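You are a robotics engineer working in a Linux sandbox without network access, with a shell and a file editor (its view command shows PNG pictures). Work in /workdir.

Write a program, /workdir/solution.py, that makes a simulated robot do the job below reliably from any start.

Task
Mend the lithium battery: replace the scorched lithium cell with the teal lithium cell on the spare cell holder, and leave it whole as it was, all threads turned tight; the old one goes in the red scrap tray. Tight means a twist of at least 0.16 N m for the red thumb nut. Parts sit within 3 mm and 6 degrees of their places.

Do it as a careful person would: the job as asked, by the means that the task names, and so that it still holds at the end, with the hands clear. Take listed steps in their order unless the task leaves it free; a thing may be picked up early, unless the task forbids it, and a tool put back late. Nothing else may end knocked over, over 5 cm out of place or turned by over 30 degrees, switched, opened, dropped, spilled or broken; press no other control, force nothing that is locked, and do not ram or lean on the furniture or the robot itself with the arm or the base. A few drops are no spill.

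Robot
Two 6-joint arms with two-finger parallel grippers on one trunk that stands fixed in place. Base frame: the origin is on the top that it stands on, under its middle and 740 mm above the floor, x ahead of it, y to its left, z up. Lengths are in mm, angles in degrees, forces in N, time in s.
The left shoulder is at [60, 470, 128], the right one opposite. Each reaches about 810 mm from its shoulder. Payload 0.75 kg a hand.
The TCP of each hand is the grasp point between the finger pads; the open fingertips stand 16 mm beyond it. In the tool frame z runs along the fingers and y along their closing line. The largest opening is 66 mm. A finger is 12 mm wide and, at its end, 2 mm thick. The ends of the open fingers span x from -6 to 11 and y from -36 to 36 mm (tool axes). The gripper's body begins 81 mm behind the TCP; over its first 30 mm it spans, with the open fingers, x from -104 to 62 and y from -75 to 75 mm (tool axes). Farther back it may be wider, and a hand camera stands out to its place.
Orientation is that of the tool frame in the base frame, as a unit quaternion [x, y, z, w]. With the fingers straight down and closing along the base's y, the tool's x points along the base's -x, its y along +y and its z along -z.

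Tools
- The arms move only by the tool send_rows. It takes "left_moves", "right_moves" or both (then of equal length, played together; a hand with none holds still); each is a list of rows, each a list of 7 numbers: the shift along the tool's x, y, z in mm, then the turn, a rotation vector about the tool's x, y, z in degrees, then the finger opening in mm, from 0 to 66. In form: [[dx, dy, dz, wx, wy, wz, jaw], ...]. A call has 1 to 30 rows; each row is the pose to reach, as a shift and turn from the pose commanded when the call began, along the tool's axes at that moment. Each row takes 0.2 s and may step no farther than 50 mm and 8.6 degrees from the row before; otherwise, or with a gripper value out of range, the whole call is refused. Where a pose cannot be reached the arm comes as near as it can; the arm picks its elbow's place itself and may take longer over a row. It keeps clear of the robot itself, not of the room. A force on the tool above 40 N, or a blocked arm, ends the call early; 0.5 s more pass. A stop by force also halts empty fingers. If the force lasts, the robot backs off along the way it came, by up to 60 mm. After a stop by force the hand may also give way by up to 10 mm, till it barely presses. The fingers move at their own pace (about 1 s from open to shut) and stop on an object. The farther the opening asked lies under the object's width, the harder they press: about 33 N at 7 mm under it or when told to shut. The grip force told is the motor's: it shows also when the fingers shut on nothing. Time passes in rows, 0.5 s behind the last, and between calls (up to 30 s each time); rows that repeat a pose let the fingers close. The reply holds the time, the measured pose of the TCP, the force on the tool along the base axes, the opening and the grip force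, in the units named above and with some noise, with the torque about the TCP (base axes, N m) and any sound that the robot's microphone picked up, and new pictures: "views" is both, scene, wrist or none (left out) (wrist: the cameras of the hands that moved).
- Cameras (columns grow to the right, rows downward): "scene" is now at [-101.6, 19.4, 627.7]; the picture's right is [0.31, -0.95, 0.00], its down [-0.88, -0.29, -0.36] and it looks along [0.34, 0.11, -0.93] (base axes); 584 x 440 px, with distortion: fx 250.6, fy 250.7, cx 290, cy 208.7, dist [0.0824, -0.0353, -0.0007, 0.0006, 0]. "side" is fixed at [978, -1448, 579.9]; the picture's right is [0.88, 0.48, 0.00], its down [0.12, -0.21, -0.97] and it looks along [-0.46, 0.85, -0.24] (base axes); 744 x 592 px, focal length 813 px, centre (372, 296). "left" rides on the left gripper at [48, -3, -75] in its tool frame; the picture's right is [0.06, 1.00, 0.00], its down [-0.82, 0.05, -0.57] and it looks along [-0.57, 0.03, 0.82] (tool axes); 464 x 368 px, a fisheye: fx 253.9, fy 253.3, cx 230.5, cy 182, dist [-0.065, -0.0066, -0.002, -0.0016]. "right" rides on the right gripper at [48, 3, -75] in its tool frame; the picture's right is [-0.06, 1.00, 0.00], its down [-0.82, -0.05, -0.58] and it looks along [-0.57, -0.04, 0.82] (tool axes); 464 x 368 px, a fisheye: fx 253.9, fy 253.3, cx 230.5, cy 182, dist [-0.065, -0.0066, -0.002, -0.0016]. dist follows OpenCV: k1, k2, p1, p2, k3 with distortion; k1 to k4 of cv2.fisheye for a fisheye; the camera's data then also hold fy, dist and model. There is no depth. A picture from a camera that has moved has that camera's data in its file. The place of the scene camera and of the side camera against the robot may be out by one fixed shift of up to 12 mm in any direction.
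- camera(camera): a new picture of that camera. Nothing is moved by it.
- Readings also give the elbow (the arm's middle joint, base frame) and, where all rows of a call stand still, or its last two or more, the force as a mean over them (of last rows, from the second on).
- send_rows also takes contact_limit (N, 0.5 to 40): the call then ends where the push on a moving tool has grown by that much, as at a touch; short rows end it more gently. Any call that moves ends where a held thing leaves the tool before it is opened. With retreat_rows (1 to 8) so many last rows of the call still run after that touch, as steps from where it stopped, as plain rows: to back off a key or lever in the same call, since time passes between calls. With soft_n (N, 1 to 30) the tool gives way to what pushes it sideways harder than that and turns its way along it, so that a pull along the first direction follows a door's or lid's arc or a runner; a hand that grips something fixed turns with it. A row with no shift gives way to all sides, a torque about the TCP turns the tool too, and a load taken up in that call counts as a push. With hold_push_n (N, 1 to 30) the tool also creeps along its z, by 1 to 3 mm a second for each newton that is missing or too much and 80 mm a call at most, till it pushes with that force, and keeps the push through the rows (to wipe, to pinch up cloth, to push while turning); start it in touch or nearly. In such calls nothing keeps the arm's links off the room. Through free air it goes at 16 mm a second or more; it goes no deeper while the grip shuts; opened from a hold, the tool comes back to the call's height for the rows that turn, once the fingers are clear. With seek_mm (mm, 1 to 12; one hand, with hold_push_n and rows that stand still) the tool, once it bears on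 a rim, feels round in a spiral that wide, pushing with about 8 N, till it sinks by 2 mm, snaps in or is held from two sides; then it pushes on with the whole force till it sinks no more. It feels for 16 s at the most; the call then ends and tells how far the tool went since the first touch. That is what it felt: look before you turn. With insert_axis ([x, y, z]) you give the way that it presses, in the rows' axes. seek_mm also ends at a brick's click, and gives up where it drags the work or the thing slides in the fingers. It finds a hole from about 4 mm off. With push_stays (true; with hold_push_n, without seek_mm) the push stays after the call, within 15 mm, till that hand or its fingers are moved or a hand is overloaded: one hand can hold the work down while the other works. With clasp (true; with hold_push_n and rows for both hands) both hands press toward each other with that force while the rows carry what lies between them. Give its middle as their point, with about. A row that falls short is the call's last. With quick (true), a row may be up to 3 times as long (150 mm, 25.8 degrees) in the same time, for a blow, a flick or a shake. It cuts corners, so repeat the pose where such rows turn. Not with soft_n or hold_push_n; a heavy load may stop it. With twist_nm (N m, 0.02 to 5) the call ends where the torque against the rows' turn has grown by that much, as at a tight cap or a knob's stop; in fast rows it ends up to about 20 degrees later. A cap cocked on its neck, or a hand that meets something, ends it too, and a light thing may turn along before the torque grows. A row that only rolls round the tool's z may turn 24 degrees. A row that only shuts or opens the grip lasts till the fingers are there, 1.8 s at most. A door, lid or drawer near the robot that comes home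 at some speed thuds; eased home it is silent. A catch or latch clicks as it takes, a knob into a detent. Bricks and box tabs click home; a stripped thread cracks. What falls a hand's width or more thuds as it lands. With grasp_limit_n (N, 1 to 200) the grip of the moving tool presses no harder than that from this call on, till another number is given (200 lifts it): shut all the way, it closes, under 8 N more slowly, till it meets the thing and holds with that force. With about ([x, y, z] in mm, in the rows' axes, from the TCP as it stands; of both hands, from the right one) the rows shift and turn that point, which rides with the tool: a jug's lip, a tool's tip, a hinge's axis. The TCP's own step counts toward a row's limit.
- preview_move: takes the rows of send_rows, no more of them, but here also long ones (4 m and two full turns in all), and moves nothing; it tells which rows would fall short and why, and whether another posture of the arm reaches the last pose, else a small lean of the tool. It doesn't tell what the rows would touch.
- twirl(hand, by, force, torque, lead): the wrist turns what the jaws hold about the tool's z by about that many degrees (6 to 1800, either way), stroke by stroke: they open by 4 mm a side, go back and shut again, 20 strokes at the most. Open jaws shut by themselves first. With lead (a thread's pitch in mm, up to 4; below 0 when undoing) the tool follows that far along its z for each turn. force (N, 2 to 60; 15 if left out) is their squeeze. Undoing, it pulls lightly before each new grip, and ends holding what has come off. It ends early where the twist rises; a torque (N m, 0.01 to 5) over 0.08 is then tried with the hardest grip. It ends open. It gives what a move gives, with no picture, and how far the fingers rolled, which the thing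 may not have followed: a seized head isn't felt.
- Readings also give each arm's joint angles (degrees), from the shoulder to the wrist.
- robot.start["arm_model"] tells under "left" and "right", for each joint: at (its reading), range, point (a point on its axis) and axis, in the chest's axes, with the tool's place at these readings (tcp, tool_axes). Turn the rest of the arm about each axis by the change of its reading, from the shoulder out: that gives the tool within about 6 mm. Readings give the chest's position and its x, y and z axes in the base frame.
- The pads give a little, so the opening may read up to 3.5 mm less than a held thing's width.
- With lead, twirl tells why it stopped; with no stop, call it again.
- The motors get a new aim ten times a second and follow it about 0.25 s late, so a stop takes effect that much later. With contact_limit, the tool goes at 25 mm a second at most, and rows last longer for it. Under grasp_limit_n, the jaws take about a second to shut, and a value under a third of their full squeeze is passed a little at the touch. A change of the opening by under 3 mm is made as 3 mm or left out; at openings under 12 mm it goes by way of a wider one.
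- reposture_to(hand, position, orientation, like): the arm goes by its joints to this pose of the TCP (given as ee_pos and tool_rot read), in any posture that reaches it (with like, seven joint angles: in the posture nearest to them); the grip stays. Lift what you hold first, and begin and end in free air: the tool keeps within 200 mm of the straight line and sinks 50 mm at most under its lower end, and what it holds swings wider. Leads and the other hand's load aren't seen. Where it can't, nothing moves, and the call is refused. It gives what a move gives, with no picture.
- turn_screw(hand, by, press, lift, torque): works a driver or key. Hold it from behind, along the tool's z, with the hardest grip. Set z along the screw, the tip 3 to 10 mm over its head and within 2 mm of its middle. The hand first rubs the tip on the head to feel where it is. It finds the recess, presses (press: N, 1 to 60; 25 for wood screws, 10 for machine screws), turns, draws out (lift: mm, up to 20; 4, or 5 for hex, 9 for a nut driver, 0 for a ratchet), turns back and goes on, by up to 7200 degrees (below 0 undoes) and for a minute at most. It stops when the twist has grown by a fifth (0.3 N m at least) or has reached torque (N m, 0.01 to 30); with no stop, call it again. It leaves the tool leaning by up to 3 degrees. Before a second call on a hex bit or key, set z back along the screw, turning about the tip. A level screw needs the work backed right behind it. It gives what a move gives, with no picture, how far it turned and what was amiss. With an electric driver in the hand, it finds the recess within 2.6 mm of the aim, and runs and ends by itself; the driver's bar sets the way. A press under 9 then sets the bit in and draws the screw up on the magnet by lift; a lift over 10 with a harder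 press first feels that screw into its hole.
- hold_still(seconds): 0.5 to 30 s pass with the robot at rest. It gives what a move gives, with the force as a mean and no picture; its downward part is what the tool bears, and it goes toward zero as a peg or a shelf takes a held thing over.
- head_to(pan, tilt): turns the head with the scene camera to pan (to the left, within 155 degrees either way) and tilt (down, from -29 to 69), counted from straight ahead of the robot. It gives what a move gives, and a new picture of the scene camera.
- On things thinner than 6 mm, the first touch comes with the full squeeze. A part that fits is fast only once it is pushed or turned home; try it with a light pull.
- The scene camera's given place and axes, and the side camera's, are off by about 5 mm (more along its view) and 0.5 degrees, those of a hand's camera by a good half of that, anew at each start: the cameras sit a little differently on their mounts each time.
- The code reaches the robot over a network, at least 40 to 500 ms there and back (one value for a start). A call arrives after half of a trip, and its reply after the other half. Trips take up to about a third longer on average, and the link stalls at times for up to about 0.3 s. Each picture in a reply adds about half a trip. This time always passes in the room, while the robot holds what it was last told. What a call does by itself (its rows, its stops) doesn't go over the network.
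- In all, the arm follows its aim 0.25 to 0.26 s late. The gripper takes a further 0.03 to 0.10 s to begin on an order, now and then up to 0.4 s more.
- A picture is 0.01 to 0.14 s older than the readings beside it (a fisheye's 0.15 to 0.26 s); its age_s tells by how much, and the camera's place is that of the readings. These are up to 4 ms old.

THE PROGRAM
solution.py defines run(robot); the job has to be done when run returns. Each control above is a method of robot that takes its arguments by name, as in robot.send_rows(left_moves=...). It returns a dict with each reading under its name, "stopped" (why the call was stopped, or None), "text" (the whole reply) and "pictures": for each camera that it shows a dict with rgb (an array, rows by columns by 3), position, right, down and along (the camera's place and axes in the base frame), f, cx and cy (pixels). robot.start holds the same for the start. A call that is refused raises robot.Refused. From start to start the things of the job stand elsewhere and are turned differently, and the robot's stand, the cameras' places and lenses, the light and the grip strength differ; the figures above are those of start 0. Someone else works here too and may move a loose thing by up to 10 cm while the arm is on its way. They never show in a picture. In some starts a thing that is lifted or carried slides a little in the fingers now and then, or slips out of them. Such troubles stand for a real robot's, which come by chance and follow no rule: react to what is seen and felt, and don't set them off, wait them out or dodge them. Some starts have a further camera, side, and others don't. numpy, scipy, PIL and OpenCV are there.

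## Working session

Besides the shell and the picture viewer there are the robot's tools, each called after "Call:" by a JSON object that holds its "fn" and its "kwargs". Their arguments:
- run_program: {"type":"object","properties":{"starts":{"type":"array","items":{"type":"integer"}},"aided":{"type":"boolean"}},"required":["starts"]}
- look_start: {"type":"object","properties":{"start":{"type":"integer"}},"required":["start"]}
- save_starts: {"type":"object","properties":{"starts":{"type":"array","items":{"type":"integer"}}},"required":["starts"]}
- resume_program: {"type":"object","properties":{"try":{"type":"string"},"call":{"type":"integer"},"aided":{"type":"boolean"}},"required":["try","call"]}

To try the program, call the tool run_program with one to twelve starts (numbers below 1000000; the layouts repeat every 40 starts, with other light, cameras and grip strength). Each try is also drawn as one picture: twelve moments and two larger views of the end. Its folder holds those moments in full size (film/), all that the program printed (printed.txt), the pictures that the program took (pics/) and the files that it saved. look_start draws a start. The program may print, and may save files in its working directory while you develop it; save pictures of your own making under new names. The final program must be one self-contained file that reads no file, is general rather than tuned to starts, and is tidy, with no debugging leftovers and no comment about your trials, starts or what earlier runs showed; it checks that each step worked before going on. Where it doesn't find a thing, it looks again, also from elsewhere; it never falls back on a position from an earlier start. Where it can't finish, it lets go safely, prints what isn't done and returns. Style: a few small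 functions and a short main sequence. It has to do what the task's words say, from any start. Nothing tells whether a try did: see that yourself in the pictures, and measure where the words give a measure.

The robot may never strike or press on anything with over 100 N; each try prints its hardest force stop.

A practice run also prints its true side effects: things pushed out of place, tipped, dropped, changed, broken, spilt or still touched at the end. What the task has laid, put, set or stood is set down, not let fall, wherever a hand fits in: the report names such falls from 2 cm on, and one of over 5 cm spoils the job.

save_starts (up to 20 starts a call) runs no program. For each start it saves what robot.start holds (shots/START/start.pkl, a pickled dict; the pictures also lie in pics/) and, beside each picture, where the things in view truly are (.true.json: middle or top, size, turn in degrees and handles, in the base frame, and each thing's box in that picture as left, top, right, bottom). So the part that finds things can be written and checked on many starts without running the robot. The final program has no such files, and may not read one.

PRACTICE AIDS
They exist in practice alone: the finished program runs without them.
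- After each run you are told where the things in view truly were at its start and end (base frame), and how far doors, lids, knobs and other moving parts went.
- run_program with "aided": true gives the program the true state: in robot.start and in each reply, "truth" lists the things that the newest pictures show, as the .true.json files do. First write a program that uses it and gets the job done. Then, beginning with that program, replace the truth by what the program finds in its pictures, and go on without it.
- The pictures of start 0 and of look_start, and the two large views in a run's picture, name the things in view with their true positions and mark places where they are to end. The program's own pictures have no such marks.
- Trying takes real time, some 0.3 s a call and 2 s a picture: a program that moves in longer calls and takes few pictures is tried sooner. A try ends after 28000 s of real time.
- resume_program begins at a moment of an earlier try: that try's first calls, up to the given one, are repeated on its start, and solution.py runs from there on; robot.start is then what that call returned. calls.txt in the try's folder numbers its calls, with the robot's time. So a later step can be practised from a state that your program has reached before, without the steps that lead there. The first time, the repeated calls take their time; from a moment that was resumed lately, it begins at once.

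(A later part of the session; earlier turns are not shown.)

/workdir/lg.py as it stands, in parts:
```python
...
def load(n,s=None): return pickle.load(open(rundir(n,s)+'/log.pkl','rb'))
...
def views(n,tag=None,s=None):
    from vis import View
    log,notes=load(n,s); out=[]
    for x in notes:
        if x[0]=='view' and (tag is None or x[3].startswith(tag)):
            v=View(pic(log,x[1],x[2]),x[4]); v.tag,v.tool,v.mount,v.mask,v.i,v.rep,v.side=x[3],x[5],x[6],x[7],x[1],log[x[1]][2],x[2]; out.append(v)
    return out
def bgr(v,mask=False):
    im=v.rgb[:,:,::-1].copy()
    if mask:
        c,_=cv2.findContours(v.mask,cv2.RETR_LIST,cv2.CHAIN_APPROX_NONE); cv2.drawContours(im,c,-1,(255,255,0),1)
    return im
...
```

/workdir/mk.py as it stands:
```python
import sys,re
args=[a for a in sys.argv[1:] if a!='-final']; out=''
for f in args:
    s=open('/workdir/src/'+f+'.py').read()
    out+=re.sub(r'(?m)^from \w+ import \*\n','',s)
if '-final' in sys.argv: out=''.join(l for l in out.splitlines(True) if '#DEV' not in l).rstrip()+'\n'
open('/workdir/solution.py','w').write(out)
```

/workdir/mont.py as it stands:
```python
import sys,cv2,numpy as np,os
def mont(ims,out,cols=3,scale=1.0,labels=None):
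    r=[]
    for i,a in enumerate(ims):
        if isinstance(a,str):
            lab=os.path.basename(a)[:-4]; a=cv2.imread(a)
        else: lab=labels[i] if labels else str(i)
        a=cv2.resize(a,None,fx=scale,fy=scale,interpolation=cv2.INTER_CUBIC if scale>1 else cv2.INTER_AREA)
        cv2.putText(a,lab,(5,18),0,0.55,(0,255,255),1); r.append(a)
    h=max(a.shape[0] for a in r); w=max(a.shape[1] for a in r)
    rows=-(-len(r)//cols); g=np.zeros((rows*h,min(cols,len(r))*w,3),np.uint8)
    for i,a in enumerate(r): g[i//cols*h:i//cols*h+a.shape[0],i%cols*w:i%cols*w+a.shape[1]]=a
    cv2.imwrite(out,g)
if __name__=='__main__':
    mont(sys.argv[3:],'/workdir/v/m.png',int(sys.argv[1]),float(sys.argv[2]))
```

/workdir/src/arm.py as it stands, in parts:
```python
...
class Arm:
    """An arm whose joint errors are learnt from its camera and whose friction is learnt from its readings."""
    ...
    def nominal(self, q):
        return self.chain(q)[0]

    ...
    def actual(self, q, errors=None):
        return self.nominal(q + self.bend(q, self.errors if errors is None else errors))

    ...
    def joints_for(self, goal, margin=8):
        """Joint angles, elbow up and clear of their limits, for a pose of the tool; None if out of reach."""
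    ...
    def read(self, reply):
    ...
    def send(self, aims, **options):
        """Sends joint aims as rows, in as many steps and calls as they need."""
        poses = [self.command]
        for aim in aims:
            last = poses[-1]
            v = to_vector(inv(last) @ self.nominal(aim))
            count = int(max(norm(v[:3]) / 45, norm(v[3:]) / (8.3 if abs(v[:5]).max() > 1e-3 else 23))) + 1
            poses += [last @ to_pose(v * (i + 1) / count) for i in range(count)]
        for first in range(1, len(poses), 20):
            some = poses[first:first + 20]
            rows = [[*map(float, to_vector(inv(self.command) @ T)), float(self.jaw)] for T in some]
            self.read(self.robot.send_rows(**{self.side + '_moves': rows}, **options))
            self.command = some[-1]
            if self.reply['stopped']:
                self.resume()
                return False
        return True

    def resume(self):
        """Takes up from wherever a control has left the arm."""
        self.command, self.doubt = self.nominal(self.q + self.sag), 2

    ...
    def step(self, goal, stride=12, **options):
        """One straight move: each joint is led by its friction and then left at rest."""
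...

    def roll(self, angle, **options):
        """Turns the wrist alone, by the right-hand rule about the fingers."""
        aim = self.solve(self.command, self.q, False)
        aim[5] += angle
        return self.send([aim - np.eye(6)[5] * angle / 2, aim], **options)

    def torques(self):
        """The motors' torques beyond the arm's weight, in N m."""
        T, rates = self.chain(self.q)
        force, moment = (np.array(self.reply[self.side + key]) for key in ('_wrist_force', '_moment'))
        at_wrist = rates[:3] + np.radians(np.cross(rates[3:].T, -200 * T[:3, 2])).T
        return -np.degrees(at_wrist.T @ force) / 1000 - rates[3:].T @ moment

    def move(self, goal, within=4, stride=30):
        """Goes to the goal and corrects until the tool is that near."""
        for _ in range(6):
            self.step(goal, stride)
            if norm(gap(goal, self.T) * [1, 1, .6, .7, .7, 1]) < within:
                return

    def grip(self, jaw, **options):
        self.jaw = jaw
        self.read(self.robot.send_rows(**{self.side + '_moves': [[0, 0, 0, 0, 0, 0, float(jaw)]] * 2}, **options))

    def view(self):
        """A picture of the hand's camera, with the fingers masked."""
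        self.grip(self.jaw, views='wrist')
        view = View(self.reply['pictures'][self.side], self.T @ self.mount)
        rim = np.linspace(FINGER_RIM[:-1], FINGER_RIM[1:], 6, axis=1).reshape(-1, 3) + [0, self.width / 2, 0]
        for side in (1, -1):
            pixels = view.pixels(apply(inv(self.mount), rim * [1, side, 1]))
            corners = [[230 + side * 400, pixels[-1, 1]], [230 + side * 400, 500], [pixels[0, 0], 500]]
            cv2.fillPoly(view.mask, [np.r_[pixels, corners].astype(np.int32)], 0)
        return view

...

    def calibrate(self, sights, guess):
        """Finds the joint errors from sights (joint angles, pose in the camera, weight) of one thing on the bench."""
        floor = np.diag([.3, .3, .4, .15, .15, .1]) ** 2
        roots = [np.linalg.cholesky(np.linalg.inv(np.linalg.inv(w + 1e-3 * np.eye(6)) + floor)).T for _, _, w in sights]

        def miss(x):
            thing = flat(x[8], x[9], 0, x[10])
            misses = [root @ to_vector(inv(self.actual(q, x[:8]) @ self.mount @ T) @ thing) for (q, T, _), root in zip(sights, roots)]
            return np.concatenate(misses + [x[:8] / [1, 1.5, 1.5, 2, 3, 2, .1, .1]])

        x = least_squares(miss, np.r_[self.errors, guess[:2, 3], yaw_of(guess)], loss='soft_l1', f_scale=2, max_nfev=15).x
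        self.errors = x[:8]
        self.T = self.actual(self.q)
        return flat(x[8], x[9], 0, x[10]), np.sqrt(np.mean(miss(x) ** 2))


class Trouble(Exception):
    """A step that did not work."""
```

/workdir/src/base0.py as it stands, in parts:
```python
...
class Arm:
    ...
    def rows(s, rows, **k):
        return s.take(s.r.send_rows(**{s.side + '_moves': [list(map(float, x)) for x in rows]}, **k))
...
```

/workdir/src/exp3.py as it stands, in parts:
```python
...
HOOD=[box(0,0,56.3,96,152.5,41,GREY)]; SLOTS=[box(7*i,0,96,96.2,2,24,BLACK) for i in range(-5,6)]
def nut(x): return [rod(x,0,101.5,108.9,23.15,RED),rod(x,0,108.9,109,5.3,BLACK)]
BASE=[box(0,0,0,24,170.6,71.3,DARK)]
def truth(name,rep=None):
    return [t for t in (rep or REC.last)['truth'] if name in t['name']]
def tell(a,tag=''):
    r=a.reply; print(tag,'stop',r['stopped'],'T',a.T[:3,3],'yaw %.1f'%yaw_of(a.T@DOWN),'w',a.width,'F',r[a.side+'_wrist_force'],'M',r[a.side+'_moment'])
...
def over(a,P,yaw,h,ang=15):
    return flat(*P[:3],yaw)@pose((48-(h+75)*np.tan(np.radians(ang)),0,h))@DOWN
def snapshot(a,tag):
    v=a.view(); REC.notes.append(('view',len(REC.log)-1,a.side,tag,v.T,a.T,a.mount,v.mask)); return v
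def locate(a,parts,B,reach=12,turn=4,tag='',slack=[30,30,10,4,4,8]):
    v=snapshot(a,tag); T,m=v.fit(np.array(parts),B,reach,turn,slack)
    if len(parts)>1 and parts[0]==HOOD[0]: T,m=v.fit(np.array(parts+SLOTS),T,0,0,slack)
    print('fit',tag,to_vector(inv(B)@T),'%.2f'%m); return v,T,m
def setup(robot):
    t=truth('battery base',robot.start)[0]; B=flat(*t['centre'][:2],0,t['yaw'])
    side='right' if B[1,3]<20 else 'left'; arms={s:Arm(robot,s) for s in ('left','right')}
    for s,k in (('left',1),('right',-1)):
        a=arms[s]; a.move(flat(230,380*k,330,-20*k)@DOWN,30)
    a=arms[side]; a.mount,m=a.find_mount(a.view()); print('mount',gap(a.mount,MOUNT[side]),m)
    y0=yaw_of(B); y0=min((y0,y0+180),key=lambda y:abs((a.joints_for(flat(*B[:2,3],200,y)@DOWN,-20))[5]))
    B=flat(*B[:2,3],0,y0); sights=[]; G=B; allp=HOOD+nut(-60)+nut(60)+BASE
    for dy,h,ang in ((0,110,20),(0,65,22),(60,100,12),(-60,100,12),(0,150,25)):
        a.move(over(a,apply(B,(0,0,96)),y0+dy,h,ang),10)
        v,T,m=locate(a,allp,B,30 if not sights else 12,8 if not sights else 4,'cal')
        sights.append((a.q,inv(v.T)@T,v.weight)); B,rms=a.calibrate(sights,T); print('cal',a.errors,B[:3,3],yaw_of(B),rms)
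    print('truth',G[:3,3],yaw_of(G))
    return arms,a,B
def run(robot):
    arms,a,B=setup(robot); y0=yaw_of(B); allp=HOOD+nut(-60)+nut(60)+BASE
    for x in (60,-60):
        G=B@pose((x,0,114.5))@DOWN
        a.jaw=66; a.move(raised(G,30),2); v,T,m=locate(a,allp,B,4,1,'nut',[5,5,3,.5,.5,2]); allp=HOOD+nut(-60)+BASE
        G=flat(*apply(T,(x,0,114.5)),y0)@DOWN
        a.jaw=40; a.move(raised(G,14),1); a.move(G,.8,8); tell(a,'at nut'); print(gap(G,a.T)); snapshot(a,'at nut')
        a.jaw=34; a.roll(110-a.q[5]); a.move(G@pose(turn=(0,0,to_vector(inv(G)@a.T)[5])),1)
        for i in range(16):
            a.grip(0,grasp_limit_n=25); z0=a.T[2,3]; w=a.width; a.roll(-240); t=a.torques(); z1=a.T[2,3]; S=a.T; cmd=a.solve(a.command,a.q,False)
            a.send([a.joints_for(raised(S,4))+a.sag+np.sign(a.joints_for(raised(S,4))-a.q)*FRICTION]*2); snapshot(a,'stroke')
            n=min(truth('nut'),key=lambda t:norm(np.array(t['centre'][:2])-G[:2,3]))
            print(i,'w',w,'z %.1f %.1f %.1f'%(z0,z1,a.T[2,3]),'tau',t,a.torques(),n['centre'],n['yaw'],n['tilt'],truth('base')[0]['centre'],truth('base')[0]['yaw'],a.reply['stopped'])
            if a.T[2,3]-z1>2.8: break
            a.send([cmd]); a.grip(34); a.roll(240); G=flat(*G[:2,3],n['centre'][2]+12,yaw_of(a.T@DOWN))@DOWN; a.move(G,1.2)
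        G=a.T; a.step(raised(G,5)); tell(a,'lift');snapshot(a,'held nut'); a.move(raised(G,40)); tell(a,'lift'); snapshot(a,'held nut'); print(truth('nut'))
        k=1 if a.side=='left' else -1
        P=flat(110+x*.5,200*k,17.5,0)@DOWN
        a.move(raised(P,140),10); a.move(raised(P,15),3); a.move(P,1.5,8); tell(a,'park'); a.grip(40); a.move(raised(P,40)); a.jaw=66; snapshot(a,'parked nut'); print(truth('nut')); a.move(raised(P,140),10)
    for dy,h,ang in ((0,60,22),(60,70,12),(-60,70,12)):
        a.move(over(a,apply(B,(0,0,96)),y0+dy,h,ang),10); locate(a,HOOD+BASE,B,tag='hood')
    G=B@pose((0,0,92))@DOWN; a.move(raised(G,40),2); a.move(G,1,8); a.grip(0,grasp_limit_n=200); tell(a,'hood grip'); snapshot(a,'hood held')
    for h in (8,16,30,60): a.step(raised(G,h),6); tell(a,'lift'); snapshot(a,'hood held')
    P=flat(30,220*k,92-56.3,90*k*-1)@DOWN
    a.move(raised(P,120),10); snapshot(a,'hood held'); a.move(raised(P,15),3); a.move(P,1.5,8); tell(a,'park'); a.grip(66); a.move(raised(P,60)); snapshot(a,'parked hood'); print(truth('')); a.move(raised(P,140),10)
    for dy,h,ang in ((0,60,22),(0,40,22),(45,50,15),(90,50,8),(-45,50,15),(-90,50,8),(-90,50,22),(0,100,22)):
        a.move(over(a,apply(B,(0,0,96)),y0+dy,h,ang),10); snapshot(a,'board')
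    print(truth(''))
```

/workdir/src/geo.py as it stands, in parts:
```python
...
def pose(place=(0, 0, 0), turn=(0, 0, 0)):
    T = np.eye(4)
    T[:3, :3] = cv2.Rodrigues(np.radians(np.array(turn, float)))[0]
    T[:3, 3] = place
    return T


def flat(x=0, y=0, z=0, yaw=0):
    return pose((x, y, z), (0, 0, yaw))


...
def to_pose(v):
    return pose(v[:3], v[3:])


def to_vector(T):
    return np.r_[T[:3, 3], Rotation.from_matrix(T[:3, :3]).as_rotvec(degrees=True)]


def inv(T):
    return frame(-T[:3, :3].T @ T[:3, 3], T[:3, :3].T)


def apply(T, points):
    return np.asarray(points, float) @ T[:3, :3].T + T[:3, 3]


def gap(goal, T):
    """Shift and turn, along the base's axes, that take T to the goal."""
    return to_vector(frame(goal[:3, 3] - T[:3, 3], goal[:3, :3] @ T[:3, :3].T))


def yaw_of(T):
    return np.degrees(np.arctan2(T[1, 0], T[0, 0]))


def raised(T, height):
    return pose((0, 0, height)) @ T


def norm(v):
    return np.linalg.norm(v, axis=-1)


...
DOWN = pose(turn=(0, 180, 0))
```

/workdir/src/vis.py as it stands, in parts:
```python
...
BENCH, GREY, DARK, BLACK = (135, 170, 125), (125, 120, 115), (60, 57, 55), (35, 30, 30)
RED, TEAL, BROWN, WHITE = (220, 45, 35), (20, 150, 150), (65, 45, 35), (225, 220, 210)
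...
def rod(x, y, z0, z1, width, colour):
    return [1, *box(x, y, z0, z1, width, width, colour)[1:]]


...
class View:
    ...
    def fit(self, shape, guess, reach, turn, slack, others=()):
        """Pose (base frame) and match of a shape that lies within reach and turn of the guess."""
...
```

View /workdir/v/m.png

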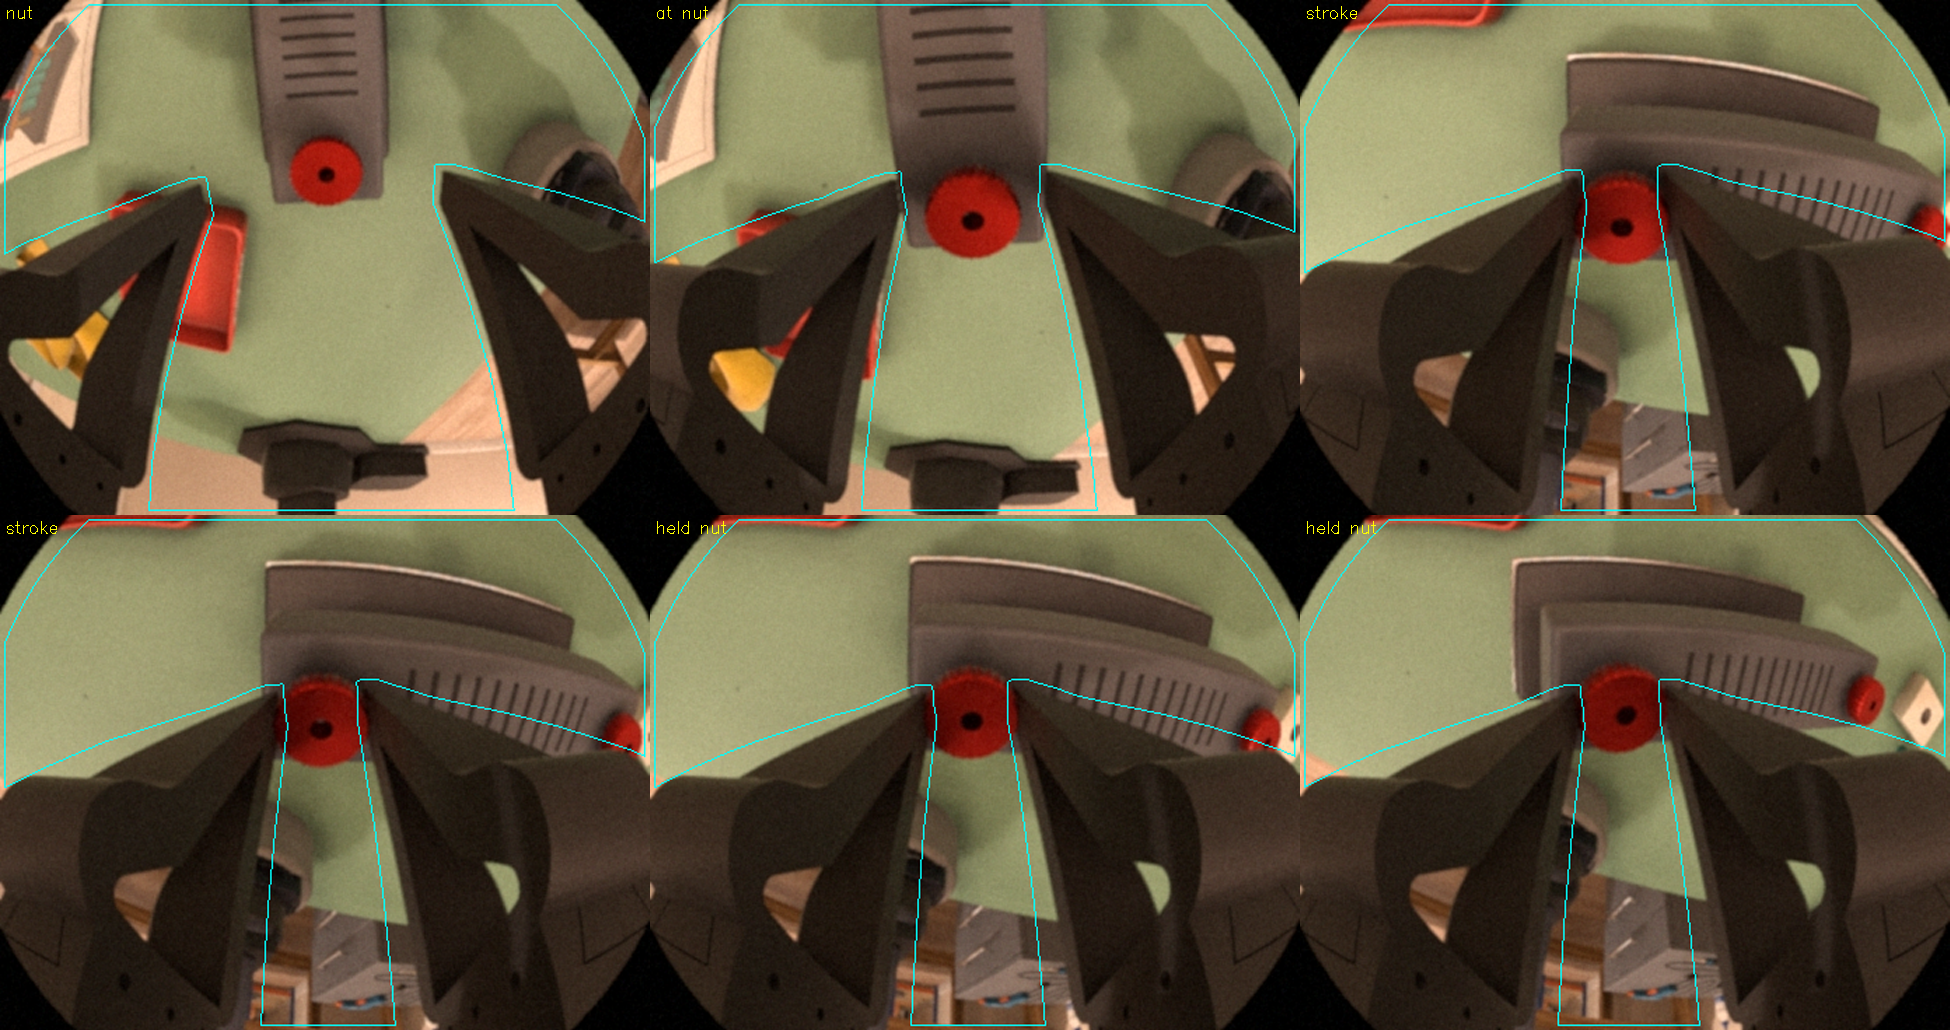

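```bash
cd /workdir && python3 - <<'E'
s=open('src/arm.py').read()
s=s.replace("self.command, self.doubt = self.nominal(self.q + self.sag), 2","self.command, self.doubt = self.nominal(self.q), 2")
a=s.index("    def calibrate("); b=s.index("class Trouble")
s=s[:a]+'''    def calibrate(self, sights, guess):
        """Finds the joint errors from sights (joint angles, pose in the camera, weight) of one thing on the bench."""
        floor = np.diag([.3, .3, .4, .15, .15, .1]) ** 2
        roots = [np.linalg.cholesky(np.linalg.inv(np.linalg.inv(w + 1e-3 * np.eye(6)) + floor)).T for _, _, w in sights]

        def miss(x):
            thing, mount = flat(x[14], x[15], 0, x[16]), to_pose(x[8:14]) @ self.first_mount
            misses = [root @ to_vector(inv(self.actual(q, x[:8]) @ mount @ T) @ thing) for (q, T, _), root in zip(sights, roots)]
            return np.concatenate(misses + [x[:14] / [1, 1.5, 1.5, 2, 3, 2, .1, .1, .3, .3, .3, .7, .7, .7]])

        x = least_squares(miss, np.r_[self.errors, np.zeros(6), guess[:2, 3], yaw_of(guess)], loss='soft_l1', f_scale=2, max_nfev=12).x
        self.errors, self.mount = x[:8], to_pose(x[8:14]) @ self.first_mount
        self.T = self.actual(self.q)
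        self.cal = x  #DEV
        return flat(x[14], x[15], 0, x[16]), np.sqrt(np.mean(miss(x) ** 2))


'''+s[b:]
open('src/arm.py','w').write(s)
E
cat > t4.py <<'E'
from lg import *
from arm import *
import time
exec(open('src/exp3.py').read().split('def truth')[0])
class R: pass
for n in (6,9):
    log,notes=load(n); V=views(n,'cal'); r=R(); r.start=log[0][2]; a=Arm(r,'right'); a.first_mount=a.mount=V[0].mount
    t=[t for t in r.start['truth'] if 'base' in t['name']][0]; B=flat(*t['centre'][:2],0,t['yaw']+180); sights=[]
    P=HOOD+nut(-60)+nut(60)+BASE
    for v in V:
        a.read(v.rep); v.T=a.T@a.mount; sl=[30,30,10,4,4,8]
        T,m=v.fit(np.array(P),B,30 if not sights else 12,8 if not sights else 4,sl); T,m=v.fit(np.array(P+SLOTS),T,0,0,sl)
        sights.append((a.q,inv(v.T)@T,v.weight)); t=time.time(); B0=B; B,rms=a.calibrate(sights,T); print(to_vector(inv(B0)@T),'%.2f'%m,a.cal,'%.2f'%rms,'%.1fs'%(time.time()-t))
    for q,T,w in sights: print(to_vector(inv(B)@a.actual(q)@a.mount@T),np.sqrt(np.diag(np.linalg.inv(w))))
E
python3 t4.py
```

```text
[  4.28 -10.07   1.21  -2.74   0.38  -0.65] 0.90 [ -1.06   0.17  -0.08   2.18   0.45   0.16  -0.     0.     0.    -0.01  -0.    -0.46  -0.09   0.02 256.76 -20.9   86.26] 0.38 0.1s
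[-0.11  0.83  0.75  0.04  0.22  0.18] 0.94 [ -0.     0.27  -0.18   2.63   0.45  -1.28  -0.01   0.     0.     0.     0.01  -0.05  -0.05  -0.15 246.24 -15.92  89.04] 0.42 0.2s
[-0.21 -0.87 -0.24 -0.43 -0.16 -0.15] 0.91 [  0.     0.01   0.25   2.77   0.67  -1.45  -0.     0.     0.04  -0.03   0.01   0.2   -0.28  -0.17 244.73 -18.16  89.18] 0.43 0.2s
[ 0.79 -0.11 -0.54 -0.03 -0.44 -0.01] 0.98 [  0.    -0.05   0.33   2.83   0.79  -1.51   0.     0.     0.05   0.03   0.01   0.31  -0.28  -0.17 244.13 -18.95  89.25] 0.44 0.3s
[ 0.92 -0.93 -0.9  -0.07 -0.36 -0.16] 0.87 [ -0.     0.     0.2    2.79   0.94  -2.1   -0.01   0.     0.05   0.04   0.01   0.29  -0.26  -0.23 244.22 -19.14  89.87] 0.52 0.3s
[ 0.03  0.05 -0.13  0.01  0.07  0.02] [0.52 0.25 0.47 0.17 0.28 0.13]
[-0.52  0.31  0.52  0.12  0.38  0.12] [0.38 0.21 0.29 0.15 0.22 0.11]
[ 0.06 -0.13  0.11 -0.05 -0.07 -0.07] [0.51 0.3  0.39 0.22 0.32 0.13]
[ 0.03 -0.01 -0.28  0.04 -0.16  0.02] [0.51 0.2  0.43 0.16 0.32 0.12]
[ 0.69 -0.26 -0.73 -0.05 -0.27 -0.14] [0.47 0.33 0.63 0.23 0.24 0.17]
[-10.85   3.4   -2.24   1.47   1.63  -0.55] 0.86 [  0.12  -1.52   1.78  -0.16  -0.9    0.01   0.    -0.     0.03   0.03   0.02   0.82  -0.91  -0.   201.42 -47.51 110.58] 0.58 0.1s
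[-0.34 -0.16  0.55  0.16  0.23 -0.04] 0.98 [  0.12  -1.72   2.13  -0.21  -1.51   0.05   0.     0.     0.03   0.03   0.02   0.59  -0.7    0.01 202.11 -46.66 110.52] 0.48 0.2s
[ 0.18  3.95  0.1   1.46 -0.08 -0.07] 0.77 [  0.44  -1.96   2.5   -0.14  -2.83   0.31  -0.     0.     0.     0.03   0.02  -0.06   0.27   0.04 200.66 -42.88 110.53] 0.48 0.2s
[ 1.95 -0.78  0.35 -0.41 -0.43  0.05] 0.87 [  0.    -0.18  -0.19   0.01  -1.84  -0.69  -0.01   0.01  -0.1    0.03  -0.     0.1    0.39  -0.08 205.83 -35.88 111.22] 0.38 0.4s
[ 0.9  -0.15  0.13 -0.3  -0.37 -0.05] 0.86 [ -0.     0.01  -0.43  -0.07  -1.65  -0.54   0.02   0.01  -0.11  -0.01  -0.     0.06   0.41  -0.07 206.27 -35.79 111.04] 0.43 0.3s
[-1.09  0.06  0.35 -0.    0.49  0.02] [0.67 0.24 0.53 0.17 0.36 0.14]
[-0.69 -0.22  0.17  0.05  0.37 -0.02] [0.8  0.21 0.47 0.14 0.42 0.11]
[-0.04  0.31  0.23  0.25  0.05 -0.03] [0.66 0.36 0.42 0.24 0.41 0.15]
[ 0.39 -0.03  0.07 -0.18 -0.16  0.06] [0.58 0.37 0.42 0.25 0.37 0.14]
[ 0.42 -0.17 -0.01 -0.24 -0.21 -0.05] [0.46 0.32 0.7  0.23 0.27 0.18]
```

```bash
cd /workdir && sed -i 's/max_nfev=12/max_nfev=30/' src/arm.py && python3 - <<'E'
s=open('src/exp3.py').read()
s=s[:s.index('def run(robot)')].replace("print('mount'","a.first_mount=a.mount; print('mount'").replace("print('cal',a.errors,B[:3,3],yaw_of(B),rms)","")
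s=s.replace("    print('truth',G","    print(a.cal,rms); print('truth',G")
open('src/exp3.py','w').write(s)
open('src/exp5.py','w').write('''
NUT=np.array([rod(0,0,5.5,12.9,23.15,RED),rod(0,0,12.9,13,5.3,BLACK)])
def brief(name,near=None):
    L=truth(name)
    if not L: return '-'
    t=min(L,key=lambda t:0 if near is None else norm(np.array(t['centre'][:2])-near[:2,3]))
    return '%s %s y%s t%s'%(t['centre'],t['foot_top_z'],t['yaw'],t['tilt'])
def spin(a,N,q6,dz=18.5):
    G=flat(*N[:3,3])@pose((0,0,dz))@DOWN; q=a.joints_for(G,-90)
    return G@pose(turn=(0,0,q6-q[5]))
def centre(a,N,q6,tag='stroke'):
    v=snapshot(a,tag); T,m=v.fit(NUT,N,4,0,[5,5,.8,.3,.3,.1]); 
    if m>.5: N=flat(*T[:3,3])
    G=spin(a,N,q6)
    if norm(gap(G,a.T)[:3]*[1,1,.5])>.8: a.move(G,.9)
    return N,m
def run(robot):
    arms,a,B=setup(robot); y0=yaw_of(B); allp=HOOD+nut(-60)+nut(60)+BASE
    N=B@pose((-60,0,96)); a.move(raised(N,50)@DOWN,3); v,T,m=locate(a,allp,B,4,1,'nut',[5,5,3,.5,.5,2]); N=flat(*apply(T,(-60,0,96)))
    a.jaw=38; a.move(raised(spin(a,N,150),16),1.5); a.move(spin(a,N,150),1.5,8)
    for i in range(17):
        N,m=centre(a,N,150); print(i,'open',N[:3,3],'%.2f'%m,'err',gap(spin(a,N,150),a.T)[:3],brief('nut',N),brief('base'))
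        if m<.5: break
        a.grip(0,grasp_limit_n=20); w=a.width; a.roll(-300); t=a.torques(); print('   w',w,a.width,'tau',t,a.reply['stopped'],'z %.1f'%a.T[2,3])
        a.grip(38); a.roll(150-a.q[5]); N=raised(N,.58)
    N,m=centre(a,N,150); a.grip(0,grasp_limit_n=200); G=a.T
    for h in (4,8): a.step(raised(G,h)); snapshot(a,'lift'); print(h,a.T[2,3],brief('nut',N),brief('base'))
''')
E
python3 mk.py geo vis arm exp3 exp5 rec
```

```text
(no output)
```

Call:
{"fn": "run_program", "kwargs": {"starts": [36], "aided": true}}

```text
start 36: the program ran to its end; ended at 446 s after 163 calls; force stops 0; side effects: bp nut1 is still touched; picture: runs/010_start36/film.png
truly, at the start (base frame, mm): battery base middle [200.0, -38.0, 52.0], turned -69.0 degrees; teal lithium cell middle [189.0, -8.0, 41.0], turned -69.0 degrees; teal lithium cell middle [197.0, -28.0, 41.0], turned -69.0 degrees; teal lithium cell middle [212.0, -288.0, 33.0], turned 92.0 degrees; teal lithium cell middle [212.0, -67.0, 41.0], turned -69.0 degrees; grey battery hood middle [200.0, -38.0, 78.0], turned -69.0 degrees; red thumb nut middle [179.0, 18.0, 102.0], turned -69.0 degrees; red thumb nut middle [222.0, -94.0, 102.0], turned -69.0 degrees; scorched lithium cell middle [204.0, -48.0, 41.0], turned -69.0 degrees; red scrap tray top [251.0, 167.0, 4.0], turned -86.0 degrees; battery leaflet middle [460.0, -123.0, 133.0], turned -84.0 degrees; red scrap tray middle [251.0, 167.0, 14.0], turned -86.0 degrees; spare cell holder middle [261.0, -262.0, 11.0], turned -92.0 degrees; yellow polishing cloth middle [423.0, 310.0, 18.0], its own corners [[497.0, 290.0, 1.0], [512.0, 374.0, 7.0], [339.0, 287.0, 1.0], [414.0, 184.0, 1.0]], 29% lying open
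truly, at the end (base frame, mm): battery base middle [201.0, -38.0, 52.0], turned -69.0 degrees; teal lithium cell middle [190.0, -9.0, 41.0], turned -69.0 degrees; teal lithium cell middle [197.0, -28.0, 41.0], turned -69.0 degrees; teal lithium cell middle [212.0, -288.0, 33.0], turned 92.0 degrees; teal lithium cell middle [213.0, -67.0, 41.0], turned -69.0 degrees; grey battery hood middle [201.0, -38.0, 78.0], turned -69.0 degrees; red thumb nut middle [179.0, 18.0, 102.0], turned -68.0 degrees; red thumb nut middle [222.0, -94.0, 112.0], turned -10.0 degrees; scorched lithium cell middle [205.0, -48.0, 41.0], turned -69.0 degrees; red scrap tray top [251.0, 167.0, 4.0], turned -86.0 degrees; spare cell holder middle [261.0, -262.0, 11.0], turned -92.0 degrees; battery leaflet middle [460.0, -123.0, 133.0], turned -84.0 degrees; red scrap tray middle [251.0, 167.0, 14.0], turned -86.0 degrees; yellow polishing cloth middle [423.0, 310.0, 18.0], its own corners [[497.0, 290.0, 1.0], [512.0, 374.0, 7.0], [339.0, 287.0, 1.0], [414.0, 184.0, 1.0]], 29% lying open
   w 22.4 22.4 tau [-0.35  0.68  0.96  0.13 -0.02 -0.02] None z 116.9
7 open [227.81 -93.47  99.83] 0.68 err [-0.05 -0.51 -0.89] [222.0, -94.0, 107.0] [100.0, 113.0] y-129.0 t0 [201.0, -38.0, 52.0] [0.0, 104.0] y-69.0 t0
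   w 22.4 22.4 tau [-0.24 -0.43  2.41  0.09 -0.43 -0.01] None z 119.5
8 open [228.2  -93.21 100.36] 0.80 err [-0.37 -0.05 -1.08] [223.0, -94.0, 107.0] [100.0, 113.0] y171.0 t0 [201.0, -38.0, 52.0] [0.0, 104.0] y-69.0 t0
   w 22.4 22.4 tau [ 0.49  0.28 -0.27  0.05 -0.32 -0.  ] None z 120.0
9 open [228.22 -93.39 100.8 ] 0.78 err [-0.14 -0.52 -0.56] [222.0, -94.0, 107.0] [100.0, 113.0] y110.0 t0 [201.0, -38.0, 52.0] [0.0, 104.0] y-69.0 t0
   w 22.4 22.4 tau [-0.5  -0.07  0.48  0.1  -0.12  0.03] None z 119.5
10 open [227.72 -93.21 101.12] 0.76 err [-0.65  0.06 -0.54] [222.0, -95.0, 107.0] [100.0, 113.0] y52.0 t0 [201.0, -38.0, 52.0] [0.0, 104.0] y-69.0 t0
   w 22.4 22.4 tau [ 0.05  1.95 -0.39  0.02  0.36  0.01] None z 120.3
11 open [227.7  -93.38 101.32] 0.71 err [-0.57  0.09  0.85] [222.0, -95.0, 107.0] [100.0, 113.0] y-8.0 t0 [201.0, -38.0, 52.0] [0.0, 104.0] y-69.0 t0
   w 22.4 22.4 tau [-0.05  1.93 -0.15  0.    0.46 -0.04] None z 119.2
12 open [227.68 -93.03 101.56] 0.71 err [-0.18  0.43  0.58] [222.0, -95.0, 107.0] [100.0, 113.0] y-69.0 t0 [201.0, -38.0, 52.0] [0.0, 104.0] y-69.0 t0
   w 22.4 22.4 tau [ 0.32 -0.76 -1.72  0.06  0.48 -0.02] None z 119.6
13 open [227.97 -92.7  101.76] 0.73 err [-0.1   0.37  0.08] [222.0, -95.0, 107.0] [100.0, 113.0] y-129.0 t0 [201.0, -38.0, 52.0] [0.0, 104.0] y-69.0 t0
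   w 22.4 22.4 tau [-0.48  0.55  0.35  0.    0.29 -0.01] None z 120.3
14 open [227.53 -92.31 101.96] 0.66 err [-0.43  0.26  0.54] [222.0, -94.0, 107.0] [100.0, 113.0] y171.0 t0 [201.0, -38.0, 52.0] [0.0, 104.0] y-69.0 t0
   w 22.4 22.4 tau [-0.13 -0.28 -0.18  0.03 -0.44 -0.04] None z 120.4
15 open [227.83 -92.14 102.19] 0.61 err [-0.21 -0.27 -0.84] [222.0, -94.0, 107.0] [100.0, 113.0] y111.0 t0 [201.0, -38.0, 52.0] [0.0, 104.0] y-69.0 t0
   w 22.4 22.4 tau [ 0.69  1.26 -0.59 -0.06  0.04 -0.03] None z 122.3
16 open [228.65 -92.36 102.41] 0.55 err [-0.4  -0.49 -0.55] [223.0, -94.0, 107.0] [100.0, 113.0] y52.0 t0 [201.0, -38.0, 52.0] [0.0, 104.0] y-69.0 t0
   w 22.4 22.4 tau [ 0.48  1.04 -0.18 -0.06  0.04 -0.07] None z 121.8
4 125.31460723816444 [222.0, -94.0, 110.0] [104.0, 117.0] y-10.0 t0 [201.0, -38.0, 52.0] [0.0, 104.0] y-69.0 t0
8 126.40124248572126 [222.0, -94.0, 112.0] [105.0, 118.0] y-10.0 t1 [201.0, -38.0, 52.0] [0.0, 104.0] y-69.0 t0
```

```bash
cd /workdir; cut -c1-200 runs/010_start36/printed.txt | head -30
```

```text
mount [-4.14 -0.26  5.43 -0.14 -0.36 -0.18] 0.9930555555555556
fit cal [-10.91   3.28  -2.03   1.42   1.61  -0.63] 0.86
fit cal [-0.16  0.06 -0.43  0.1  -0.06  0.03] 0.97
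fit cal [-0.28  1.86 -0.33  0.65 -0.01  0.03] 0.76
fit cal [ 1.38  0.14 -0.38 -0.17 -0.59  0.11] 0.88
fit cal [ 0.77 -0.29  0.12 -0.27 -0.25 -0.1 ] 0.87
[  0.    -0.19  -0.11  -0.05  -1.81  -0.63   0.04   0.    -0.07   0.     0.01   0.04   0.44  -0.08 205.97 -36.84 111.13] 0.37384314030142096
truth [200. -38.   0.] 111.0
fit nut [ 0.6  -0.42 -0.65 -0.03 -0.18 -0.03] 0.85
0 open [227.76 -93.48  95.15] 0.83 err [ 0.09 -0.34 -0.53] [222.0, -94.0, 102.0] [96.0, 109.0] y-69.0 t0 [200.0, -38.0, 52.0] [0.0, 104.0] y-69.0 t0
   w 22.4 22.4 tau [-0.9   2.13 -0.22 -0.    0.44 -0.06] None z 115.1
1 open [227.66 -93.29  95.82] 0.81 err [-0.01 -0.16  0.7 ] [222.0, -94.0, 103.0] [96.0, 109.0] y-129.0 t0 [201.0, -38.0, 52.0] [0.0, 104.0] y-69.0 t0
   w 22.4 22.4 tau [-0.39  0.81  0.24 -0.11  0.43 -0.09] None z 114.4
2 open [227.45 -93.62  96.5 ] 0.72 err [-0.62  0.03 -0.22] [222.0, -94.0, 103.0] [97.0, 110.0] y171.0 t0 [200.0, -38.0, 52.0] [0.0, 104.0] y-69.0 t0
   w 22.4 22.4 tau [-0.02  1.8  -0.11  0.04  0.46 -0.09] None z 115.3
3 open [227.36 -93.66  97.07] 0.70 err [-0.5  -0.22  0.35] [222.0, -94.0, 104.0] [98.0, 111.0] y110.0 t0 [200.0, -38.0, 52.0] [0.0, 104.0] y-69.0 t0
   w 22.7 22.4 tau [ 0.53  1.44 -0.06 -0.07  0.41 -0.09] None z 115.7
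4 open [227.88 -93.68  97.8 ] 0.73 err [-0.28 -0.23  0.27] [222.0, -94.0, 105.0] [98.0, 111.0] y50.0 t0 [201.0, -38.0, 52.0] [0.0, 104.0] y-69.0 t0
   w 22.7 22.4 tau [-0.49  0.6   1.2   0.08 -0.01 -0.04] None z 116.3
5 open [228.28 -93.85  98.42] 0.77 err [-0.2  -0.    0.99] [222.0, -94.0, 105.0] [99.0, 112.0] y-9.0 t0 [201.0, -38.0, 52.0] [0.0, 104.0] y-69.0 t0
   w 22.7 22.4 tau [ 0.03  2.25 -0.76 -0.08  0.5  -0.05] None z 116.4
6 open [227.76 -93.94  99.11] 0.74 err [-0.22 -0.39  1.28] [222.0, -94.0, 106.0] [100.0, 113.0] y-69.0 t0 [201.0, -38.0, 52.0] [0.0, 104.0] y-69.0 t0
   w 22.4 22.4 tau [-0.35  0.68  0.96  0.13 -0.02 -0.02] None z 116.9
7 open [227.81 -93.47  99.83] 0.68 err [-0.05 -0.51 -0.89] [222.0, -94.0, 107.0] [100.0, 113.0] y-129.0 t0 [201.0, -38.0, 52.0] [0.0, 104.0] y-69.0 t0
   w 22.4 22.4 tau [-0.24 -0.43  2.41  0.09 -0.43 -0.01] None z 119.5
8 open [228.2  -93.21 100.36] 0.80 err [-0.37 -0.05 -1.08] [223.0, -94.0, 107.0] [100.0, 113.0] y171.0 t0 [201.0, -38.0, 52.0] [0.0, 104.0] y-69.0 t0
   w 22.4 22.4 tau [ 0.49  0.28 -0.27  0.05 -0.32 -0.  ] None z 120.0
9 open [228.22 -93.39 100.8 ] 0.78 err [-0.14 -0.52 -0.56] [222.0, -94.0, 107.0] [100.0, 113.0] y110.0 t0 [201.0, -38.0, 52.0] [0.0, 104.0] y-69.0 t0
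   w 22.4 22.4 tau [-0.5  -0.07  0.48  0.1  -0.12  0.03] None z 119.5
10 open [227.72 -93.21 101.12] 0.76 err [-0.65  0.06 -0.54] [222.0, -95.0, 107.0] [100.0, 113.0] y52.0 t0 [201.0, -38.0, 52.0] [0.0, 104.0] y-69.0 t0
```

```bash
cd /workdir && ls -la --time-style=full-iso runs/ | cut -c30-; sed -n '20,50p' runs/010_start36/calls.txt | tr '\n' ';'; python3 - <<'E'
from lg import *
log,notes=load(10)
for i in range(24,44): 
    k=log[i][1]; rows=k['right_moves']; print(i,'%.1f'%(log[i][2]['time']-log[i-1][2]['time']),len(rows),np.array(rows[-1]),[a for a in k if 'moves' not in a])
V=views(10); S=[V[i] for i in (6,12,-2,-1)]
mont([bgr(v)[60:260,130:330] for v in S],'v/m.png',4,2.4,[v.tag for v in S])
E
```

```text
6 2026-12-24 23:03:32.474587615 +0000 .
6 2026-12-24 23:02:50.434589503 +0000 ..
6 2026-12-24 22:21:44.762700233 +0000 003_start2
6 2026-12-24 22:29:07.066680370 +0000 004_start18
6 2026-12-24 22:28:50.286681124 +0000 004_start7
6 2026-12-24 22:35:58.914661874 +0000 005_start9
6 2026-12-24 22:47:21.114631238 +0000 006_start35
6 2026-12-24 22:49:31.942625362 +0000 007_start35
6 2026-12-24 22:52:25.870617551 +0000 008_start35
6 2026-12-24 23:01:16.978593700 +0000 009_start36
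6 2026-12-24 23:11:22.390566511 +0000 010_start36
20 44.7 s send_rows;21 45.7 s send_rows;22 47.1 s send_rows;23 48.6 s send_rows;24 53.2 s send_rows;25 57.4 s send_rows;26 59.4 s send_rows;27 63.9 s send_rows;28 68.1 s send_rows;29 69.0 s send_rows;30 70.5 s send_rows;31 71.8 s send_rows;32 73.6 s send_rows;33 78.1 s send_rows;34 82.3 s send_rows;35 83.5 s send_rows;36 88.0 s send_rows;37 92.2 s send_rows;38 93.1 s send_rows;39 95.0 s send_rows;40 99.5 s send_rows;41 103.7 s send_rows;42 105.7 s send_rows;43 110.2 s send_rows;44 114.4 s send_rows;45 115.3 s send_rows;46 117.2 s send_rows;47 121.8 s send_rows;48 125.9 s send_rows;49 127.5 s send_rows;50 132.1 s send_rows;24 4.6 20 [   0.1    -0.07   -0.     -0.13   -0.   -157.89    0.  ] []
25 4.2 18 [   0.1    -0.06   -0.     -0.11   -0.   -142.11    0.  ] []
26 2.0 2 [ 0.  0.  0.  0.  0.  0. 38.] []
27 4.5 20 [  0.05  -0.11  -0.     0.13   0.   157.91  38.  ] []
28 4.2 18 [  0.03  -0.11  -0.     0.11   0.   142.12  38.  ] []
29 0.9 2 [ 0.  0.  0.  0.  0.  0. 38.] ['views']
30 1.5 4 [ 0.04 -0.06 -0.43 -0.07  0.14  0.01 38.  ] []
31 1.3 4 [ 0.1  -0.44  0.25 -0.   -0.03 -0.03 38.  ] []
32 1.8 2 [0. 0. 0. 0. 0. 0. 0.] ['grasp_limit_n']
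33 4.5 20 [   0.1    -0.07   -0.     -0.13   -0.   -157.9     0.  ] []
34 4.2 18 [   0.1    -0.06   -0.     -0.11   -0.   -142.11    0.  ] []
35 1.2 2 [ 0.  0.  0.  0.  0.  0. 38.] []
36 4.5 20 [  0.05  -0.11  -0.01   0.13  -0.   157.83  38.  ] []
37 4.2 18 [  0.03  -0.11  -0.     0.11   0.   142.05  38.  ] []
38 0.9 2 [ 0.  0.  0.  0.  0.  0. 38.] ['views']
39 1.9 2 [0. 0. 0. 0. 0. 0. 0.] ['grasp_limit_n']
40 4.5 20 [   0.1    -0.07   -0.     -0.13   -0.   -157.89    0.  ] []
41 4.2 18 [   0.1    -0.06   -0.     -0.11   -0.   -142.11    0.  ] []
42 2.0 2 [ 0.  0.  0.  0.  0.  0. 38.] []
43 4.5 20 [  0.05  -0.11  -0.     0.13  -0.   157.7   38.  ] []
```

View /workdir/v/m.png

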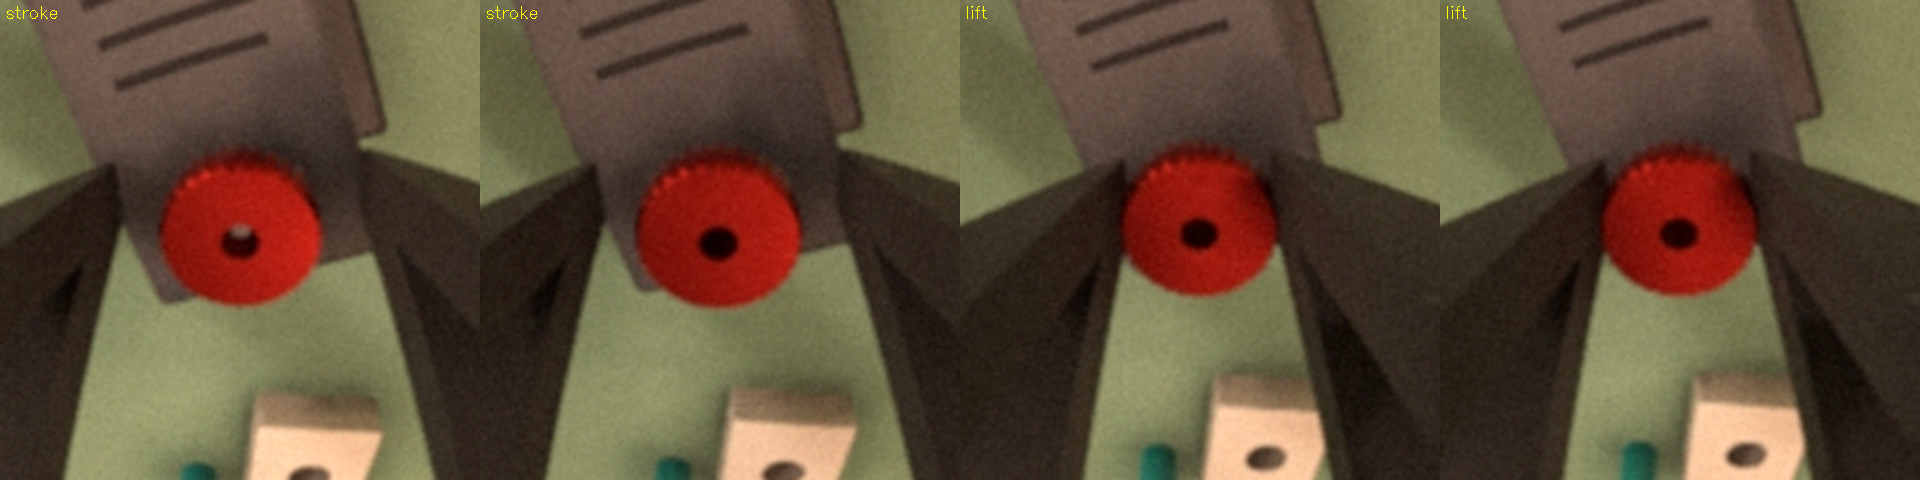

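```bash
cd /workdir && python3 - <<'E'
s=open('src/arm.py').read()
a=s.index("    def roll("); b=s.index("    def torques(")
s=s[:a]+'''    def rows(self, rows, **options):
        """Sends rows of shift and turn with the present opening; tells whether they ran to their end."""
        self.read(self.robot.send_rows(**{self.side + '_moves': [[*map(float, row), float(self.jaw)] for row in rows]}, **options))
        if self.reply['stopped']:
            self.resume()
        else:
            self.command = self.command @ to_pose(np.array(rows[-1], float))
        return not self.reply['stopped']

    def roll(self, angle, jaw, pace=36, **options):
        """Sets the fingers, then turns the wrist alone; above 0 is clockwise from above."""
        first, self.jaw = [0] * (jaw != self.jaw), jaw
        turns = np.linspace(0, angle, int(abs(angle) / pace) + 2)[1:]
        return self.rows([[0, 0, 0, 0, 0, turn] for turn in [*first, *turns, angle]], quick=pace > 24, **options)

'''+s[b:]
a=s.index("        for first in range(1, len(poses), 20):"); b=s.index("    def resume(")
s=s[:a]+'''        for first in range(1, len(poses), 20):
            if not self.rows([to_vector(inv(self.command) @ T) for T in poses[first:first + 20]], **options):
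                return False
        return True

'''+s[b:]
s=s.replace("norm(v[3:]) / (8.3 if abs(v[:5]).max() > 1e-3 else 23))) + 1","norm(v[3:]) / 8.3)) + 1")
s=s.replace("""        self.read(self.robot.send_rows(**{self.side + '_moves': [[0, 0, 0, 0, 0, 0, float(jaw)]] * 2}, **options))
""","""        self.rows(np.zeros((1, 6)), **options)
""")
s=s.replace("""    def view(self):
        \"\"\"A picture of the hand's camera, with the fingers masked.\"\"\"
        self.grip(self.jaw, views='wrist')
""","""    def view(self):
        \"\"\"A picture of the hand's camera, with the fingers masked.\"\"\"
        if self.side not in self.reply['pictures'] or self.reply is self.robot.start:
            self.grip(self.jaw, views='wrist')
""")
open('src/arm.py','w').write(s)
s=open('src/exp5.py').read()
s=s[:s.index('def run(robot)')]
open('src/exp5.py','w').write(s)
open('src/exp6.py','w').write('''
def state(arms,**k): REC.notes.append(('state',len(REC.log)-1,{s:{n:v for n,v in a.__dict__.items() if n not in('robot','reply')} for s,a in arms.items()},k)); print('STATE at call',len(REC.log)-1)
def run(robot):
    arms,a,B=setup(robot); y0=yaw_of(B); allp=HOOD+nut(-60)+nut(60)+BASE; k=1 if a.side=='left' else -1
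    for x in (60,-60):
        N=B@pose((x,0,96)); a.jaw=66; a.move(raised(spin(a,N,160),35),3); v,T,m=locate(a,allp,B,4,1,'nut',[5,5,3,.5,.5,2]); N=flat(*apply(T,(x,0,96))); allp=HOOD+nut(-60)+BASE
        a.jaw=38; a.move(raised(spin(a,N,160),16),1.5); a.move(spin(a,N,160),1.5,8)
        for i in range(7):
            N,m=centre(a,N,160); t0=a.reply['time']
            if m<.5: return
            a.roll(-320,0,grasp_limit_n=20); N=raised(N,min(.7,100.3-N[2,3])); w=a.width; q=a.q[5]
            if i<6: a.roll(160-a.q[5],38,60,views='wrist'); print(i,w,q,a.q[5],a.reply['time']-t0,a.reply['stopped'],brief('nut',N),brief('base'))
        G=a.T; a.step(raised(G,10),5); snapshot(a,'lift nut'); print(brief('nut',N),brief('base')); a.step(raised(G,40))
        P=flat(110+x*.5,170*k,18.5,0)@DOWN; P=spin(a,raised(P,-18.5),-100)
        a.move(raised(P,140),10); a.move(raised(P,12),3); snapshot(a,'held nut'); a.step(raised(P,-1),5); tell(a,'park'); a.grip(40); a.step(raised(P,30)); a.jaw=66; snapshot(a,'parked nut'); print(brief('nut',P)); a.move(raised(P,140),10)
    for dy,h,ang in ((60,70,12),(0,60,22)):
        a.move(over(a,apply(B,(0,0,96)),y0+dy,h,ang),10); v,T,m=locate(a,HOOD+BASE,B,tag='hood',slack=[9,9,3,.5,.5,3])
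    B=flat(*T[:2,3],0,yaw_of(T)); state(arms,B=B)
    G=B@pose((0,0,92))@DOWN; a.move(raised(G,30),1.5); a.move(G,1.2,8); a.grip(0,grasp_limit_n=200); tell(a,'hood grip'); snapshot(a,'hood held')
    for h in (6,12,20,35,60): a.step(raised(G,h),6); tell(a,'lift'); snapshot(a,'hood held'); print(brief('hood'),brief('base'))
    P=flat(30,260*k,92-60,y0)@DOWN
    a.move(raised(P,120),10); snapshot(a,'hood held'); a.move(raised(P,15),3); a.step(P,6); tell(a,'park'); a.grip(66); a.move(raised(P,60)); snapshot(a,'parked hood'); print(brief('hood')); a.move(raised(P,140),10)
    for dy,h,ang in ((0,60,22),(0,30,22),(45,40,15),(90,40,8),(90,40,-8),(-45,40,15),(-90,40,8),(0,100,22)):
        G=over(a,apply(B,(0,0,96)),y0+dy,h,ang)
        if a.joints_for(G) is not None: a.move(G,10); snapshot(a,'board')
    print([t for t in REC.last['truth'] if not any(w in t['name'] for w in ('cloth','leaflet','tray','holder'))]); state(arms,B=B)
''')
E
python3 mk.py geo vis arm exp3 exp5 exp6 rec
```

```text
(no output)
```

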